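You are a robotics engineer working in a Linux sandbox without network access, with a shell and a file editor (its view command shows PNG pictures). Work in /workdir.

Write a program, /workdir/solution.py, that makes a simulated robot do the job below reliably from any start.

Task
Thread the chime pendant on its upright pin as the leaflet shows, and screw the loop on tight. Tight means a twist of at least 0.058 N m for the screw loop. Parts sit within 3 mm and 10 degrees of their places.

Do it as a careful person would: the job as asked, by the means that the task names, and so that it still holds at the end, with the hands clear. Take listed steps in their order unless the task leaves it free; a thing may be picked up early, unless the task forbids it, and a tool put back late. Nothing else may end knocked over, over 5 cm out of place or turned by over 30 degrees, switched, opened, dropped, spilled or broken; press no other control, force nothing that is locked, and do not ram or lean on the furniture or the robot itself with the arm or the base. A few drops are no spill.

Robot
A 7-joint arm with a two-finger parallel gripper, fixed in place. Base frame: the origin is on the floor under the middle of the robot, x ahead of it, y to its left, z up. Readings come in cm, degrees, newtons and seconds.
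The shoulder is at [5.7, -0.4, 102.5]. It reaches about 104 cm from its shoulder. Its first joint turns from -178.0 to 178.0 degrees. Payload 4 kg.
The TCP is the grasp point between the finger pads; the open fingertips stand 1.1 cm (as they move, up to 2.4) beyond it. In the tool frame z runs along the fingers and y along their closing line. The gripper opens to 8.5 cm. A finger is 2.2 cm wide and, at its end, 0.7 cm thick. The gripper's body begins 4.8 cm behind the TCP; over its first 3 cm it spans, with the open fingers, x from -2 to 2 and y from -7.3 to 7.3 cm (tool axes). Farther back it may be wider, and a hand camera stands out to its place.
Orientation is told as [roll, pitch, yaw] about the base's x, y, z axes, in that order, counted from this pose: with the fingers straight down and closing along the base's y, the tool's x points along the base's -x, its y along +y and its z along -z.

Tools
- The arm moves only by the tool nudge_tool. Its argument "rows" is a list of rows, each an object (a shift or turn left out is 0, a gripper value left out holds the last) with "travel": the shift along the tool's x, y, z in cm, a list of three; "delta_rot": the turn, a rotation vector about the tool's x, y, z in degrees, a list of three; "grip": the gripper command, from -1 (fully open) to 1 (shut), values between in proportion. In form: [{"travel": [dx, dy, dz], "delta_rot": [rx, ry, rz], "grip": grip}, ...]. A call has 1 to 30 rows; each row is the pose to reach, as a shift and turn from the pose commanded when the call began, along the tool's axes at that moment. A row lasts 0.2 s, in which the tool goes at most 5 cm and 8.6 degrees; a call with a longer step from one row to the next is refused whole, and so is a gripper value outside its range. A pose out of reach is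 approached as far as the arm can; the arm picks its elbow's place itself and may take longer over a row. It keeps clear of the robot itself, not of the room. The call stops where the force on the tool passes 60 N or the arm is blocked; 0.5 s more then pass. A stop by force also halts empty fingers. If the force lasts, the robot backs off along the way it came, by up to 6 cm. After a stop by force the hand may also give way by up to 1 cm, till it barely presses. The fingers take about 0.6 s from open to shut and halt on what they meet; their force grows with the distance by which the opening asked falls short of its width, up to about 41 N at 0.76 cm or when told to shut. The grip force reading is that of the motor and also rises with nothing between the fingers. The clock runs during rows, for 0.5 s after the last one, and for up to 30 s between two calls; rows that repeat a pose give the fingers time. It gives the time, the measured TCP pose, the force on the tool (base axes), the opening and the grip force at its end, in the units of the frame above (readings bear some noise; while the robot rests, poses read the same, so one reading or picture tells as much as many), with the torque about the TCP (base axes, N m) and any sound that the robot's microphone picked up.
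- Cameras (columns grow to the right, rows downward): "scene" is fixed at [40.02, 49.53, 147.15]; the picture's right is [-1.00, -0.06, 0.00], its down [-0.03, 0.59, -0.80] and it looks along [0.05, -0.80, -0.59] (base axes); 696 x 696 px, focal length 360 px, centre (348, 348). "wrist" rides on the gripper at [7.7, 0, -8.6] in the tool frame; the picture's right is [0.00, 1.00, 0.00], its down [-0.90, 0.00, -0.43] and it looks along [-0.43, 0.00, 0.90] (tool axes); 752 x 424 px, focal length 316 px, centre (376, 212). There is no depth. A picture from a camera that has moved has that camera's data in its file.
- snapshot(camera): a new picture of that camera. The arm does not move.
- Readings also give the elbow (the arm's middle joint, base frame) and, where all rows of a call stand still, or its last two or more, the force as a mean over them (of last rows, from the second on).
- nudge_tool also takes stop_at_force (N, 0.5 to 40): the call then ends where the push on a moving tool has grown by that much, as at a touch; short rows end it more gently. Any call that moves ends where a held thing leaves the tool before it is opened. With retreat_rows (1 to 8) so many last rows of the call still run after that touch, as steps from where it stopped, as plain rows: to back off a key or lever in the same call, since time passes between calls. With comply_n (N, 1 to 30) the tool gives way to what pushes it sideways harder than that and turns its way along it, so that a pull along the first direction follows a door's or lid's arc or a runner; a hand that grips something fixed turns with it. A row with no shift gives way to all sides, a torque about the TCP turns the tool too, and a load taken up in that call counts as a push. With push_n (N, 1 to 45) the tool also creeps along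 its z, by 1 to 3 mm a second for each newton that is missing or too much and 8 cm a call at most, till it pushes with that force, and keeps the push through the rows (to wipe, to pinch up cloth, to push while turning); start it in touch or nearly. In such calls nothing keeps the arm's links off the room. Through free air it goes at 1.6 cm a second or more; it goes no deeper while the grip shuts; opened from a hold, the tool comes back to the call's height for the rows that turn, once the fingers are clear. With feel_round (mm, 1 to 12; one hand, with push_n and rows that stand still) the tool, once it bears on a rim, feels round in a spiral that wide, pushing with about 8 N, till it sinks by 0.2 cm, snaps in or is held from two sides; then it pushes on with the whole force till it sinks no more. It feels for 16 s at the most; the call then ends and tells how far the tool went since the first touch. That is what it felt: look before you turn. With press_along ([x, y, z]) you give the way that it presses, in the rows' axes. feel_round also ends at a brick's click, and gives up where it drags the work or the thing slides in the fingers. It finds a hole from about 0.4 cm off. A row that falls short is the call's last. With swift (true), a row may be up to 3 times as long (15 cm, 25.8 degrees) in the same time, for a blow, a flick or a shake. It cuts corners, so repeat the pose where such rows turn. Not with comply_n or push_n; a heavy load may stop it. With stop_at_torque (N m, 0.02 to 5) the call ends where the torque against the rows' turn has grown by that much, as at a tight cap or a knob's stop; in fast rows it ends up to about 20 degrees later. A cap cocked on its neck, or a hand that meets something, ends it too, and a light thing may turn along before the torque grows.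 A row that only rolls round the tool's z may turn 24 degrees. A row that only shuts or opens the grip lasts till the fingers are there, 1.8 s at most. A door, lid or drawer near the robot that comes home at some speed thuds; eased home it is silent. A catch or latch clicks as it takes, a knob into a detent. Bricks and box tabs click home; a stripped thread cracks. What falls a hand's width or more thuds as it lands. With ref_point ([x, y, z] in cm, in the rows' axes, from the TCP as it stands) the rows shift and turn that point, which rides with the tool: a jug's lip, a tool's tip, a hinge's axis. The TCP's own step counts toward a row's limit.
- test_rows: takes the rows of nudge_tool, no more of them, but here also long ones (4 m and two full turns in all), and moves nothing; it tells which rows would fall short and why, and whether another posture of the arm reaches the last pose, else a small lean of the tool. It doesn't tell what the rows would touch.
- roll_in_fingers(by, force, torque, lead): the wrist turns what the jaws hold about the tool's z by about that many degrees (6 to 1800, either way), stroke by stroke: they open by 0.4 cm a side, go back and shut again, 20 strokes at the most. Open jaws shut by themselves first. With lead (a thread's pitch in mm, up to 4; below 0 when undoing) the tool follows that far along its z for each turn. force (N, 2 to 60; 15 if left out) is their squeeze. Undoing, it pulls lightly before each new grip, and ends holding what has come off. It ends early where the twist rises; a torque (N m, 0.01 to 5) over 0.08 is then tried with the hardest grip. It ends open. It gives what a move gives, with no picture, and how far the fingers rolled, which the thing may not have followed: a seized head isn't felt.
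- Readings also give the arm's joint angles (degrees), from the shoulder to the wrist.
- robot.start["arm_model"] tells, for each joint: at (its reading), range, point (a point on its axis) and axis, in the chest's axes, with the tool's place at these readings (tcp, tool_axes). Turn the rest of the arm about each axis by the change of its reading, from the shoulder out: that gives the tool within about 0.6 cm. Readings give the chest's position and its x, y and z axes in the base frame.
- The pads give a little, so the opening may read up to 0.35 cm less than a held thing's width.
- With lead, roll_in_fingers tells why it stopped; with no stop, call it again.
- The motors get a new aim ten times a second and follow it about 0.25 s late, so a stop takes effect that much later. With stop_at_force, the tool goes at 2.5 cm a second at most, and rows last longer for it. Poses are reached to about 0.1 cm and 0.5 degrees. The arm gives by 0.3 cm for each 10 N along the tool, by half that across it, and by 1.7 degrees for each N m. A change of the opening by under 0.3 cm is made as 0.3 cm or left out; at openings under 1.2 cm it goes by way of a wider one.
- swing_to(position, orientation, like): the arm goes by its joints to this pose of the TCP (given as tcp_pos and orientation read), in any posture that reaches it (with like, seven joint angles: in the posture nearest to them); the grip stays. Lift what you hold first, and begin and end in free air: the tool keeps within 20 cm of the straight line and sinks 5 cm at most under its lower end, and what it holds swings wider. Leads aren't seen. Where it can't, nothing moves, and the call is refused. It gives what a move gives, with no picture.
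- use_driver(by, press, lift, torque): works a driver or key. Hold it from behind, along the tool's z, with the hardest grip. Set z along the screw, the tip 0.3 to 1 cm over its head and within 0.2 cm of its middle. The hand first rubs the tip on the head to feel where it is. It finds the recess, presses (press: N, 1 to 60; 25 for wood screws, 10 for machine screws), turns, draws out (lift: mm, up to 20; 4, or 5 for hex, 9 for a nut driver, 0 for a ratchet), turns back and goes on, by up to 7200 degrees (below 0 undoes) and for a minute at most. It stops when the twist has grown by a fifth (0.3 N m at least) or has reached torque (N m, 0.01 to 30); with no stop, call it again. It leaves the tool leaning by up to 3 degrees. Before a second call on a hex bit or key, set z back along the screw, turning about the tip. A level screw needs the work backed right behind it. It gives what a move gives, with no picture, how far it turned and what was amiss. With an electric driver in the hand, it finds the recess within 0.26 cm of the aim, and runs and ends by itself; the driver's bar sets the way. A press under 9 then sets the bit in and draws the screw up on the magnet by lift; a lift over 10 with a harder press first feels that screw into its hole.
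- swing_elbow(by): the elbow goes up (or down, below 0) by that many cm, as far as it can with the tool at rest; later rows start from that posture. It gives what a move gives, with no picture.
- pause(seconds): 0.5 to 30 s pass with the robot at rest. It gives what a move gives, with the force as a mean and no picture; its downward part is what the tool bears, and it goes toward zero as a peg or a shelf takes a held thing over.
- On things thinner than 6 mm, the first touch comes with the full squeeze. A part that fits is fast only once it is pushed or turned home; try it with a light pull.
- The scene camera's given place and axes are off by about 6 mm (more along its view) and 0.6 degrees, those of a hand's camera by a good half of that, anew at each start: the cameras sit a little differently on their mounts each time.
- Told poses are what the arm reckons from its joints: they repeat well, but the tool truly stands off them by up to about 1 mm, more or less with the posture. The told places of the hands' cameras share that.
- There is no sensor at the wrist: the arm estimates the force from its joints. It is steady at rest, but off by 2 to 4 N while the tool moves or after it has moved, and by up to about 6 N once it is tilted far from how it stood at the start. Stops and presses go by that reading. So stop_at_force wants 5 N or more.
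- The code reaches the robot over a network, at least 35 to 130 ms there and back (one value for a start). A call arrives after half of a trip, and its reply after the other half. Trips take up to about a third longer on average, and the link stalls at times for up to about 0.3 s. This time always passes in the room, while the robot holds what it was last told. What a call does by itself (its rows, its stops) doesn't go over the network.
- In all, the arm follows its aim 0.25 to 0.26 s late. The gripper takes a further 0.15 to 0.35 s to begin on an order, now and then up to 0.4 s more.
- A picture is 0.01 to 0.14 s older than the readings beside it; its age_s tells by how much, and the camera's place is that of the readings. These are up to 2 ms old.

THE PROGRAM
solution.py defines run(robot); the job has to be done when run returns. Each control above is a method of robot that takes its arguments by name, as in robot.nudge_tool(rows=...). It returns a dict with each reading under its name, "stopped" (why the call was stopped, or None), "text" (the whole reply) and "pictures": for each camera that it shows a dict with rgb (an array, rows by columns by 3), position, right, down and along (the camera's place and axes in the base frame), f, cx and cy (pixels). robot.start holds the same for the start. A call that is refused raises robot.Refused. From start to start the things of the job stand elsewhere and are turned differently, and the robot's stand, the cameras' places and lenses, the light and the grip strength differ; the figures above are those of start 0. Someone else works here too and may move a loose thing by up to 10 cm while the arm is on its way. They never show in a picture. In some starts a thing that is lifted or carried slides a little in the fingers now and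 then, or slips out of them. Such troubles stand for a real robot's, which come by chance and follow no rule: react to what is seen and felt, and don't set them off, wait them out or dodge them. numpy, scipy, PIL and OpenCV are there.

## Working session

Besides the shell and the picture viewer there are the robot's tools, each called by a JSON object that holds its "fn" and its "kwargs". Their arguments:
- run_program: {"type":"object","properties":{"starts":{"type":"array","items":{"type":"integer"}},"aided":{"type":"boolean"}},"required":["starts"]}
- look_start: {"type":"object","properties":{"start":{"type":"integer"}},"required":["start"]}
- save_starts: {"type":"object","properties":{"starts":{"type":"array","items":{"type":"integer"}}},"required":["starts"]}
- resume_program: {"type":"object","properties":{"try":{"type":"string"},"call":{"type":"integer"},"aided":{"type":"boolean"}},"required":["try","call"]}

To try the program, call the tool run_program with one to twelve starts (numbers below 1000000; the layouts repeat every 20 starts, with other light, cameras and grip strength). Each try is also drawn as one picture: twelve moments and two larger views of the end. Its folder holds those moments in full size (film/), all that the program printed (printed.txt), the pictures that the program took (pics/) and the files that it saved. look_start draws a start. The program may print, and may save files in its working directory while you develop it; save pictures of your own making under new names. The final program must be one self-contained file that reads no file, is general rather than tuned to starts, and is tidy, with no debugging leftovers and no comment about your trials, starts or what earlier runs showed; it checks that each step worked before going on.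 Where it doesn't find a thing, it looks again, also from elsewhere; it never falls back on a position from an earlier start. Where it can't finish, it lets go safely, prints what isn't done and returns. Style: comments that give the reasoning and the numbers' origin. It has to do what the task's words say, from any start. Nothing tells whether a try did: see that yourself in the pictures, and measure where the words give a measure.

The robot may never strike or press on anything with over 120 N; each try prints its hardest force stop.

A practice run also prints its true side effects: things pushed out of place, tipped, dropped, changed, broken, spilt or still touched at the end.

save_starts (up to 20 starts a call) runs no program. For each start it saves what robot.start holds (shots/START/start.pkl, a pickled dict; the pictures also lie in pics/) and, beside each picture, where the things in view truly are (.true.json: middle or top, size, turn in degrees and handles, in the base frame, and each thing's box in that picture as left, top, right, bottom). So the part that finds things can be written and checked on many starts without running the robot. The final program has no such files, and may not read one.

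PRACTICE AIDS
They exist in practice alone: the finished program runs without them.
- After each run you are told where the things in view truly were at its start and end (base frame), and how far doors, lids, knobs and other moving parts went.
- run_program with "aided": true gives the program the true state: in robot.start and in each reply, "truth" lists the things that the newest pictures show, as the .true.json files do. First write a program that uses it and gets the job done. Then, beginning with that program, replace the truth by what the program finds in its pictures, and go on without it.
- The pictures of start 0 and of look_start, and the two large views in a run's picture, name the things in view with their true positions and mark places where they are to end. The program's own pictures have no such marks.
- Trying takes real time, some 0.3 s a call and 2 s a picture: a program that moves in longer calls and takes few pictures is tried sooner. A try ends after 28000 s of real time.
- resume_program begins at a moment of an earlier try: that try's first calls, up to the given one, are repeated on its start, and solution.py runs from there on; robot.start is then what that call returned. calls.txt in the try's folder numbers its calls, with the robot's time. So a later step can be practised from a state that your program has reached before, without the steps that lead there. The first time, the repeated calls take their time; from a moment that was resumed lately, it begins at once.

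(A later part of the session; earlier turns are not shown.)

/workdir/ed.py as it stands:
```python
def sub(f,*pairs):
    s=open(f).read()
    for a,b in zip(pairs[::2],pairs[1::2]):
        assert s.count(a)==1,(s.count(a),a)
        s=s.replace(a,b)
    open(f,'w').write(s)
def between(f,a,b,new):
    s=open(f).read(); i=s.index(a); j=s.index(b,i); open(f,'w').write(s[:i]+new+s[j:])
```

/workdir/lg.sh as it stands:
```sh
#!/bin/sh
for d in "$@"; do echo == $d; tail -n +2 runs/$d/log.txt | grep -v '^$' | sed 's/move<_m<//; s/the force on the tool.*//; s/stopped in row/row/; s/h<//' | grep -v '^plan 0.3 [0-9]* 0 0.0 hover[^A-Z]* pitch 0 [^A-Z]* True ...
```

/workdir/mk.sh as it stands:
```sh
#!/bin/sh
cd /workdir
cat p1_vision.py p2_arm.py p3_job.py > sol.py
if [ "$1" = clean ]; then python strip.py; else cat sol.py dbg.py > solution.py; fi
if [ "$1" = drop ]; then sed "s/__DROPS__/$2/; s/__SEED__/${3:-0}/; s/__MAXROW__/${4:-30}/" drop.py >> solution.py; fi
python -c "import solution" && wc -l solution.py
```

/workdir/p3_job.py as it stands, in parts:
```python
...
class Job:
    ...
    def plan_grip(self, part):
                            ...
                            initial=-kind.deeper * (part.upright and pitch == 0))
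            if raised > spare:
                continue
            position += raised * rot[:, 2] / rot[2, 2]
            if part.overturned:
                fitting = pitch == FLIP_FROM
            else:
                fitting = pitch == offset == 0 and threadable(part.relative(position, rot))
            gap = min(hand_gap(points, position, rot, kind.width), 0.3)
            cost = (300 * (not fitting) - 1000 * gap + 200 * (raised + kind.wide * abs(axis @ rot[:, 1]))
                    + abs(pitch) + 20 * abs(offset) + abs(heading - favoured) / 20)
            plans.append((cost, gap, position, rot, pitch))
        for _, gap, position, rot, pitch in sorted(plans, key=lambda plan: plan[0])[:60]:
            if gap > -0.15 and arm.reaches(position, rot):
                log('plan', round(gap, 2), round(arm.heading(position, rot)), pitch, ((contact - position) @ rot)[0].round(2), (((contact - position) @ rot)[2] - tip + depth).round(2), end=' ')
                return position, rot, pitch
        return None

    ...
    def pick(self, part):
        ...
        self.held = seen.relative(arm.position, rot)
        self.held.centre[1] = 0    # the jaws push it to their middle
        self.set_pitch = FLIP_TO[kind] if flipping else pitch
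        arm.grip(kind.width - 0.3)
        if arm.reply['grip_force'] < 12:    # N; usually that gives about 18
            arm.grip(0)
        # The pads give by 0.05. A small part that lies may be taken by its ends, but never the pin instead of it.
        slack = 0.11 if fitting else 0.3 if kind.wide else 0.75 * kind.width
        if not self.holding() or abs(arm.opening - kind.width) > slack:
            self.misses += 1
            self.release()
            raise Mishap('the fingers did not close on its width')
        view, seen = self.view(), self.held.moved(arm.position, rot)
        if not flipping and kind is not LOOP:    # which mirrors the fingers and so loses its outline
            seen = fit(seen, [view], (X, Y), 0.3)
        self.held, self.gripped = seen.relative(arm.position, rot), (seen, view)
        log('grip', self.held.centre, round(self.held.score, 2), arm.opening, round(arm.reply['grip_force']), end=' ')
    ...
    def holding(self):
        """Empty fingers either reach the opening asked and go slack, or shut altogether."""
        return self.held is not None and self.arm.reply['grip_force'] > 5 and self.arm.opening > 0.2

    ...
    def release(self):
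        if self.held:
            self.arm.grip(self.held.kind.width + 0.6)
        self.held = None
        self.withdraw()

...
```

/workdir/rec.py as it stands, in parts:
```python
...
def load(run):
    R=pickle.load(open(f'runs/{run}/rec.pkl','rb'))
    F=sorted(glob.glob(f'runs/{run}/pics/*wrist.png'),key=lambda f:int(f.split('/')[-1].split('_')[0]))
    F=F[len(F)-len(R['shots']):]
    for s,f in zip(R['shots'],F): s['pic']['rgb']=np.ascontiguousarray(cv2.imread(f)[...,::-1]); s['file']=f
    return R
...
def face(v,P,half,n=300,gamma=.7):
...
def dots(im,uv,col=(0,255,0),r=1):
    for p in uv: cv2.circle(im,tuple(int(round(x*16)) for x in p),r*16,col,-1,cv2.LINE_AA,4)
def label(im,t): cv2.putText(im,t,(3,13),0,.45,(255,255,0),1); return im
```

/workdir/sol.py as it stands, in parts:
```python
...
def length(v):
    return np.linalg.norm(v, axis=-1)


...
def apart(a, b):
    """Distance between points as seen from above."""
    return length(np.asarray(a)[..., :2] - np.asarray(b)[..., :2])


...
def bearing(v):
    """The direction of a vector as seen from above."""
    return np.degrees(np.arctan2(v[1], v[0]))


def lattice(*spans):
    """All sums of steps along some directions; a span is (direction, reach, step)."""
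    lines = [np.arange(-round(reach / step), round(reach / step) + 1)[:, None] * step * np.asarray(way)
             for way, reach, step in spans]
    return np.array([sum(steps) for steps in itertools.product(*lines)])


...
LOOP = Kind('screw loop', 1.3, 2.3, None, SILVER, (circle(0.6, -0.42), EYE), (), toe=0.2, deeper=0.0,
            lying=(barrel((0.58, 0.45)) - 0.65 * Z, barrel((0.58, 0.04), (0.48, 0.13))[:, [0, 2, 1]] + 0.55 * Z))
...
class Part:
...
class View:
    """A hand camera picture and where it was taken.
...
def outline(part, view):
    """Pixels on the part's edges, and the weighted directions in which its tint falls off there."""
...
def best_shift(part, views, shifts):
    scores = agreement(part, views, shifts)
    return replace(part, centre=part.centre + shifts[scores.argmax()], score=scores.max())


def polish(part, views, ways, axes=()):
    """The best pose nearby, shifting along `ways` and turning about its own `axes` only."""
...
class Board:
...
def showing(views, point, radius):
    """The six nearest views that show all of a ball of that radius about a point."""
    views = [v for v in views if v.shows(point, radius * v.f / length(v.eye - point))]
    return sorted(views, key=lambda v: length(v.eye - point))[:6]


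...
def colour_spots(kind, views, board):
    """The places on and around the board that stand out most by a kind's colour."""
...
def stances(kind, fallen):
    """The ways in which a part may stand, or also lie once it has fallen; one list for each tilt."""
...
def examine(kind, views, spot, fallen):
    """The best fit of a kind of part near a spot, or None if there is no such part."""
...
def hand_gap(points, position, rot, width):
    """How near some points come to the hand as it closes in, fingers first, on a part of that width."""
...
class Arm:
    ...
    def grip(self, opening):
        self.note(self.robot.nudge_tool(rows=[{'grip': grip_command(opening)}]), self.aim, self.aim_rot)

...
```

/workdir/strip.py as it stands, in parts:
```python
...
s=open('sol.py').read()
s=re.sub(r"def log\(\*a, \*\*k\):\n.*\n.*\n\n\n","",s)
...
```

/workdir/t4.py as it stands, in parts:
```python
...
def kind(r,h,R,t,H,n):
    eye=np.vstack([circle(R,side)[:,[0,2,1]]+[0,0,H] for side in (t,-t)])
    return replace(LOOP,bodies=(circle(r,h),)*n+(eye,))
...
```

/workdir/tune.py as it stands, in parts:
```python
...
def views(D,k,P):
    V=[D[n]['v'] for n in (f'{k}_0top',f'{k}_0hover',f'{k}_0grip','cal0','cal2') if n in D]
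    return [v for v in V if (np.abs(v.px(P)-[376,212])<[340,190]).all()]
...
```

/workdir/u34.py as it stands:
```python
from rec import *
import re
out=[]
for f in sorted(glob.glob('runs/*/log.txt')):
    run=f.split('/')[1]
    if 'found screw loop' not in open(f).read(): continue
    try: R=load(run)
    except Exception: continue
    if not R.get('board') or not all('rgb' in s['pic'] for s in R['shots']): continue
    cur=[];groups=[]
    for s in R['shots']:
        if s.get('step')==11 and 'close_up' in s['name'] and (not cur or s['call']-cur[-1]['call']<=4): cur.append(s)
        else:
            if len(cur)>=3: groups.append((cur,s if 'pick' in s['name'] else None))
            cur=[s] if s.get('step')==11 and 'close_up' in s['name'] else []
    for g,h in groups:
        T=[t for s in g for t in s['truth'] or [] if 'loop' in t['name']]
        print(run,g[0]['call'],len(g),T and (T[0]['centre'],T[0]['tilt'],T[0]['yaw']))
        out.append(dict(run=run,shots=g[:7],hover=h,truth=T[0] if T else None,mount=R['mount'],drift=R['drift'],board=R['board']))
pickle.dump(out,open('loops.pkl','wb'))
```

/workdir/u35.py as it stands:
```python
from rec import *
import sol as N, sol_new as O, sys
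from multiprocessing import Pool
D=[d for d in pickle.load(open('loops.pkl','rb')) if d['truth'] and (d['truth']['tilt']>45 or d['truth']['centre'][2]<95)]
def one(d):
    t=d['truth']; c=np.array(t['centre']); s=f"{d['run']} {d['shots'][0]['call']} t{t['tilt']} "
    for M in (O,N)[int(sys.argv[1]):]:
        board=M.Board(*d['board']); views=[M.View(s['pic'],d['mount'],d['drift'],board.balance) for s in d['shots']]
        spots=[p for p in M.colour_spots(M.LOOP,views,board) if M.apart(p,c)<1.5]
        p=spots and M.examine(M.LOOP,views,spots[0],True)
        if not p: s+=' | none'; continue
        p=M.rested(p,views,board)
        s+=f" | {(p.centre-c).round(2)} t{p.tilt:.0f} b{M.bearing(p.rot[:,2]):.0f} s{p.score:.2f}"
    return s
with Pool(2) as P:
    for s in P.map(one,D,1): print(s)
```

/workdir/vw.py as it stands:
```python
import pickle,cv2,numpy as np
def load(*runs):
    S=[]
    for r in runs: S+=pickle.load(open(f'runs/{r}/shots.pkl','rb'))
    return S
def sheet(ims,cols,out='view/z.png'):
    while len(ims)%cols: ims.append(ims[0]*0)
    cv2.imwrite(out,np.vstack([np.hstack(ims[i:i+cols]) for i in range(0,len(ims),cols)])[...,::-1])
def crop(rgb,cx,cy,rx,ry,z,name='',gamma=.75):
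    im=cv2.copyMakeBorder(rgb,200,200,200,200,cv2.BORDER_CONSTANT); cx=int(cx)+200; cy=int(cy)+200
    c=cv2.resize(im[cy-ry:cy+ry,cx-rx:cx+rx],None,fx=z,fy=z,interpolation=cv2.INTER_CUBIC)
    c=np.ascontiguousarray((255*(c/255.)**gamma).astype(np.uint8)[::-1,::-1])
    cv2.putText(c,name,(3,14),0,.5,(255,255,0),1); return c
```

```bash
cd /workdir; ./lg.sh 053_start138 | grep -v "short\|eye None\|^roll" | cut -c1-200
```

```text
== 053_start138
found screw loop [ 55.   -11.06  91.8 ] 90 [-0.52 -0.85  0.01] 1.49
plan 0.3 180 17 -0.75 0.06 hover screw loop [-0.04  0.02] 2.11 
MISHAP 77 the fingers did not close on its width
found screw loop [ 66.35 -16.88  91.8 ] 91 [-0.38 -0.92 -0.02] 1.92
plan 0.3 80 0 0.0 -0.0 hover screw loop [-0.05 -0.02] 2.01 grip [0.03 0.   1.81] 2.01 1.33 20 slide -0.06 pitch 88 tip [-0.02 -0.14  0.17] 1.05 <over [ 0.1 -0.2  1.6] 8> 
SUCCESS after 2
DROP [-0.93  8.01  8.79]
found screw loop [59.16 -2.39 91.8 ] 91 [ 0.02 -1.   -0.02] 1.73
plan 0.3 40 0 0.0 -0.0 hover screw loop [-0.02 -0.02] 2.2 
MISHAP 187 the fingers did not close on its width
found screw loop [62.42 -7.27 91.8 ] 110 [-0.93  0.14 -0.34] 1.33
plan 0.3 239 -17 -0.75 0.52 sweep [2.17 2.53 0.65] [0.02 3.82 2.68] [ 0.   -0.24 -0.97] 276   stop 232 feel<_f<sweep<pick<add<run3 [62.55, -6.04, 93.98] [-2.8, -0.3, 2.3] 0.32 row 8: 
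  stop 234 feel<_f<sweep<pick<add<run3 [62.89, -5.79, 93.83] [-2.9, 1.3, 2.8] 0.32 row 4: 
  stop 236 feel<_f<sweep<pick<add<run3 [63.74, -6.12, 93.83] [-2.8, 0.1, 3.8] 0.32 row 5: 
  stop 238 feel<_f<sweep<pick<add<run3 [65.44, -5.86, 93.81] [-3.7, 0.2, 1.5] 0.2 row 7: 
MISHAP 239 it had to be pushed into the open
found screw loop [66.27 -7.85 91.8 ] 93 [-0.99  0.11 -0.05] 1.77
plan 0.3 340 8 -0.4 0.07 hover screw loop [ 0.04 -0.06] 1.87 grip [-0.37 -0.    1.96] 1.87 1.28 19 
MISHAP 284 it has to be set down for a better grip
found screw loop [60.26  4.48 91.8 ] 99 [-0.03  0.99 -0.16] 1.3
plan 0.3 267 0 0.0 -0.0 hover screw loop [-0.08  0.01] 1.18 grip [0.04 0.   1.83] 1.18 1.28 19 slide 0.00 pitch 77 tip [-0.05 -0.02  0.21] 0.88 <over [0.1 0.1 1.4] 165> 
SUCCESS after 4
DROP [-2.13  9.96  8.31]
found screw loop [58.09  0.44 91.8 ] 84 [-0.06  0.99  0.1 ] 1.52
plan 0.3 270 0 0.0 -0.0 hover screw loop [ 0.03 -0.14] 1.89 grip [0.04 0.   1.89] 1.89 1.28 19 slide -0.04 pitch 82 tip [0.   0.28 0.38] 0.66 <over [0.2 0.  1.5] 8> 
SUCCESS after 1
DROP [-1.54  7.19  8.01]
found screw loop [58.72 -2.63 91.8 ] 96 [-0.04 -0.99 -0.1 ] 1.63
plan 0.3 50 0 0.0 -0.0 hover screw loop [ 0.03 -0.02] 2.16 grip [ 0.01 -0.    1.86] 2.16 1.28 18 
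MISHAP 461 it has to be set down for a better grip
found screw loop [60.31  3.13 91.8 ] 95 [ 0.07 -0.99 -0.09] 1.75
plan 0.3 90 0 0.0 -0.0 hover screw loop [ 0.   -0.02] 2.02 grip [-0.01  0.    1.89] 2.02 1.28 20 slide -0.06 pitch 86 tip [ 0.   -0.18  0.15] 1.08 <over [ 0.1 -0.2  1.7] 4> 
SUCCESS after 2
DROP [-0.77  9.31  8.15]
found screw loop [59.44 -0.52 91.8 ] 95 [-0.05 -1.   -0.08] 1.67
plan 0.3 20 0 0.0 -0.0 hover screw loop [ 0.03 -0.01] 1.75 
MISHAP 562 the fingers did not close on its width
found screw loop [64.93 -6.33 91.8 ] 93 [ 0.95 -0.32 -0.06] 1.45
plan 0.3 240 -12 0.75 0.04 hover screw loop [-0.04 -0.02] 1.61 
MISHAP 609 the fingers did not close on its width
found screw loop [64.38 -6.11 91.8 ] 90 [-0.6   0.8   0.01] 1.41
plan 0.3 230 -12 0.75 0.04 hover screw loop [-0.02 -0.1 ] 1.79 
MISHAP 649 the fingers did not close on its width
found screw loop [63.8  -5.29 91.8 ] 110 [-0.47  0.81 -0.35] 1.36
plan 0.3 20 12 -0.4 0.12 hover screw loop [ 0.03 -0.  ] 1.93 
MISHAP 689 the fingers did not close on its width
found screw loop [63.88 -5.77 91.8 ] 107 [ 0.31 -0.9  -0.29] 1.37
plan 0.3 230 -12 0.75 0.04 hover screw loop [ 0.09 -0.  ] 1.62 
MISHAP 727 the fingers did not close on its width
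found screw loop [60.8  -1.69 92.3 ] 0 [0. 0. 1.] 1.27
plan 0.3 140 0 0.0 -0.0 hover screw loop [ 0.04 -0.23] 1.29   stop 770 feel<_f<pick<add<run3 [60.98, -1.91, 94.52] [-1.1, 0.1, 0.7] 2.52 row 7: 
  stop 772 feel<_f<pick<add<run3 [60.77, -1.89, 93.93] [-1.2, -0.6, 2.9] 2.52 row 5: 
MISHAP 778 the fingers did not close on its width
found screw loop [61.21 -1.52 91.8 ] 113 [ 0.01  0.92 -0.39] 1.32
plan 0.3 20 0 0.0 -0.0 hover screw loop [ 0.02 -0.05] 1.73 
MISHAP 807 the fingers did not close on its width
found screw loop [67.01 -7.69 91.8 ] 90 [-0.13 -0.99 -0.  ] 1.76
plan 0.3 260 0 0.0 -0.0 hover screw loop [-0.04 -0.09] 1.71 grip [-0.02 -0.    1.8 ] 1.71 1.28 15 
MISHAP 858 it has to be set down for a better grip
found screw loop [60.29  3.15 91.8 ] 90 [-0.09  1.    0.  ] 1.34
plan 0.3 270 0 0.0 -0.0 hover screw loop [-0.05 -0.02] 1.92 grip [ 0.05 -0.    1.8 ] 1.92 1.28 15 slide -0.06 pitch 88 tip [-0.02 -0.12  0.2 ] 1.11 <over [ 0.2 -0.1  1.5] 3> 
SUCCESS after 9
DROP [-2.18 -7.94  6.61]
found screw loop [ 58.28 -17.09  92.3 ] 0 [0. 0. 1.] 1.43
plan 0.3 30 0 0.0 -0.0 hover screw loop [ 0.1  -0.01] 1.49 
MISHAP 962 the fingers did not close on its width
found screw loop [ 57.79 -17.65  91.8 ] 111 [-0.3  -0.88 -0.36] 1.74
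plan 0.3 90 0 0.0 -0.0 hover screw loop [-0.02  0.03] 2.2 grip [0.06 0.   1.8 ] 2.2 1.33 18 
MISHAP 990 it has to be set down for a better grip
found screw loop [60.3   3.35 91.8 ] 93 [ 0.04 -1.   -0.06] 1.79
plan 0.3 90 0 0.0 -0.0 hover screw loop [-0.01 -0.06] 2.0 grip [0.05 0.   1.78] 2.0 1.33 20 slide -0.04 pitch 88 tip [-0.02 -0.08  0.21] 1.03 <over [ 0.1 -0.1  1.5] 4> 
SUCCESS after 3
DROP [-2.78 -8.84  8.  ]
found screw loop [ 56.88 -19.46  92.5 ] 93 [ 0.38  0.93 -0.05] 1.5
plan 0.3 20 0 0.0 -0.0 hover screw loop [-0.14  0.02] 1.5   stop 1089 grip<pick<add<run3 [56.85, -19.31, 94.82] [-0.7, 0.5, 1.0] 1.0 row 1: the held thing left the tool; the commande
MISHAP 1092 the fingers did not close on its width
found screw loop [ 57.02 -19.96  91.8 ] 109 [ 0.   -0.95 -0.32] 1.76
plan 0.3 110 0 0.0 -0.0 hover screw loop [-0.01 -0.03] 2.22 grip [-0.01 -0.    1.8 ] 2.22 1.33 13 slide -0.04 pitch 95 tip [-0.03 -0.13  0.2 ] 0.88 <over [ 0.2 -0.5  1.5] 13> 
SUCCESS after 2
DROP [ -2.32 -13.87   8.85]
found screw loop [ 58.14 -24.47  91.8 ] 96 [-0.52 -0.85 -0.1 ] 1.76
plan 0.3 80 0 0.0 -0.0 hover screw loop [-0.01  0.01] 2.04 grip [0.04 0.   1.85] 2.04 1.28 14 slide -0.12 
MISHAP 1194 it moved in the fingers
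found screw loop [60.3   3.13 91.8 ] 89 [ 0.06 -1.    0.02] 1.7
plan 0.3 90 0 0.0 -0.0 hover screw loop [-0.03 -0.01] 1.97 grip [0.01 0.   1.93] 1.97 1.28 14 slide -0.08 pitch 86 tip [-0.02 -0.14  0.17] 1.12 <over [ 0.1 -0.1  1.7] 4> 
SUCCESS after 2
eye (array([ 0.05, -0.01,  0.1 ]), 142, np.float64(1.31))
twist 0.107 0.32 0; twist 0.227 0.32 0; twist 0.067 0.32 0; twist -0.087 0.32 0; twist 0.030 0.32 0; twist 0.055 0.32 0; twist 0.105 0.32 0; twist 0.215 0.36 0; 
```

```bash
cd /workdir; python - <<'E'
from ed import *
sub('p3_job.py',"200 * (raised + kind.wide * abs(axis @ rot[:, 1]))","200 * (raised + askew)",
"""            gap = min(hand_gap(points, position, rot, kind.width), 0.3)
""","""            gap = min(hand_gap(points, position, rot, kind.width), 0.3)
            askew = abs(axis @ rot[:, 1]) * (2 if kind is LOOP else kind.wide)    # a bead may be taken any way round
""",
"self.arm.grip(self.held.kind.width + 0.6)","self.arm.grip(max(self.arm.opening, self.held.kind.width) + 0.6)",
"if not self.holding() or abs(arm.opening - kind.width) > slack:","if not self.holding() or kind.width - arm.opening > slack or fitting and arm.opening - kind.width > slack:")
sub('u35.py',"for s in P.map(one,D,1): print(s)","""for s in P.map(one,D,1):
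        if '!' in s: print(s)
print(len(D))""",
"if not p: s+=' | none'; continue","if not p: s+=' | none!'; continue",
"        s+=f\" |","""        db=(M.bearing(p.rot[:,2])-t['yaw']-90+180)%360-180
        s+='!'*int(M.length(p.centre-c)>.28 or abs(p.tilt-t['tilt'])>14)
        s+=f\" yaw{t['yaw']} |""")
E
python u34.py | grep -c 053; ./mk.sh; python u35.py 1
```

```text
25
1485 solution.py
033_start51 825 t0  | none!
041_start7 1322 t90 ! yaw-15.0 | [-0.2   0.05  0.11] t113 b-119 s1.34
053_start138 199 t108 ! yaw85.0 | [0.  0.1 0.1] t75 b-1 s0.83
053_start138 945 t90 ! yaw-19.0 | [0.18 0.71 0.5 ] t0 b0 s1.43
053_start138 1074 t90 ! yaw-20.0 | [-0.22  0.14  0.7 ] t93 b68 s1.50
59
```

```bash
cd /workdir; python - <<'E'
from ed import *
sub('p3_job.py',"if not self.holding() or kind.width - arm.opening > slack or fitting and arm.opening - kind.width > slack:","if not self.holding() or abs(arm.opening - kind.width) > slack:")
E
./mk.sh; cat > u36.py <<'E'
from rec import *
from sol import *
D=pickle.load(open('loops.pkl','rb')); ims=[]
for d in D:
    c0=d['shots'][0]['call']
    if not(d['run'].startswith('053') and (c0 in(199,945,1074) or 290<c0<320 or 735<c0<765)): continue
    c=np.array(d['truth']['centre']); board=Board(*d['board']); views=[View(s['pic'],d['mount'],d['drift'],board.balance) for s in d['shots']]
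    spot=[p for p in colour_spots(LOOP,views,board) if apart(p,c)<1.5][0]
    p=examine(LOOP,views,spot,True); vs=showing(views,spot,.65)
    print(c0,c,d['truth']['tilt'],'spot',spot-c,'fit',p.centre-c,round(p.tilt),p.rot[:,2],round(p.score,2))
    T=[]
    for rots in stances(LOOP,True):
        T+=[best_shift(Part(LOOP,c,rot),vs,lattice((X,.24,.12),(Y,.24,.12),(Z,.15,.15))) for rot in rots]
    for q in sorted(T,key=lambda p:-p.score)[:2]:
        r=polish(q,vs,(X,Y,Z),(X,Y,Z)); print('   ',round(q.score,2),r.centre-c,round(r.tilt),r.rot[:,2],round(r.score,2))
    for v in views[:4]:
        im,to=face(v,c,1.8,150); dots(im,to(outline(p,v)[0])[::2]); ims.append(label(im,str(c0)))
sheet(ims,8)
E
python u36.py
```

```text
1485 solution.py
199 [62.5 -7.4 91.7] 108 spot [-0.85  0.19  0.95] fit [-0.04  0.08  0.24] 75 [ 0.97 -0.01  0.26] 0.86
    0.78 [-0.09  0.1   0.21] 111 [-0.92  0.12 -0.36] 1.11
    0.78 [-0.12  0.1   0.28] 111 [-0.92  0.12 -0.37] 1.13
309 [60.3  4.2 91.8] 90 spot [-0.25  0.19  0.85] fit [-0.14  0.16  0.39] 99 [-0.03  0.99 -0.16] 1.49
    1.4 [-0.13  0.18  0.34] 99 [-0.02  0.99 -0.16] 1.48
    1.36 [-0.17  0.21  0.21] 108 [-0.09  0.95 -0.3 ] 1.55
741 [61.  -1.3 91.8] 90 spot [-0.35 -0.51  0.85] fit [-0.03  0.02  0.15] 87 [0.49 0.87 0.06] 1.33
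    1.26 [-0.03  0.02  0.15] 86 [0.49 0.87 0.06] 1.33
    1.01 [-0.03  0.02  0.16] 86 [0.49 0.87 0.07] 1.34
945 [ 58.1 -17.8  91.8] 90 spot [-0.05  0.39  0.85] fit [0.12 0.69 0.71] 0 [0. 0. 1.] 1.5
    1.23 [-0.14  0.14 -0.03] 97 [-0.45 -0.88 -0.12] 1.37
    1.22 [0.07 0.05 0.1 ] 101 [-0.08 -0.98 -0.2 ] 1.34
1074 [ 57.1 -19.6  91.8] 90 spot [-0.05  0.39  0.85] fit [-0.13  0.2   0.39] 93 [ 0.38  0.93 -0.05] 1.69
    1.37 [-0.09  0.11  0.07] 93 [-0.36 -0.93 -0.05] 1.85
    1.34 [-0.12  0.2   0.35] 92 [ 0.37  0.93 -0.04] 1.68
```

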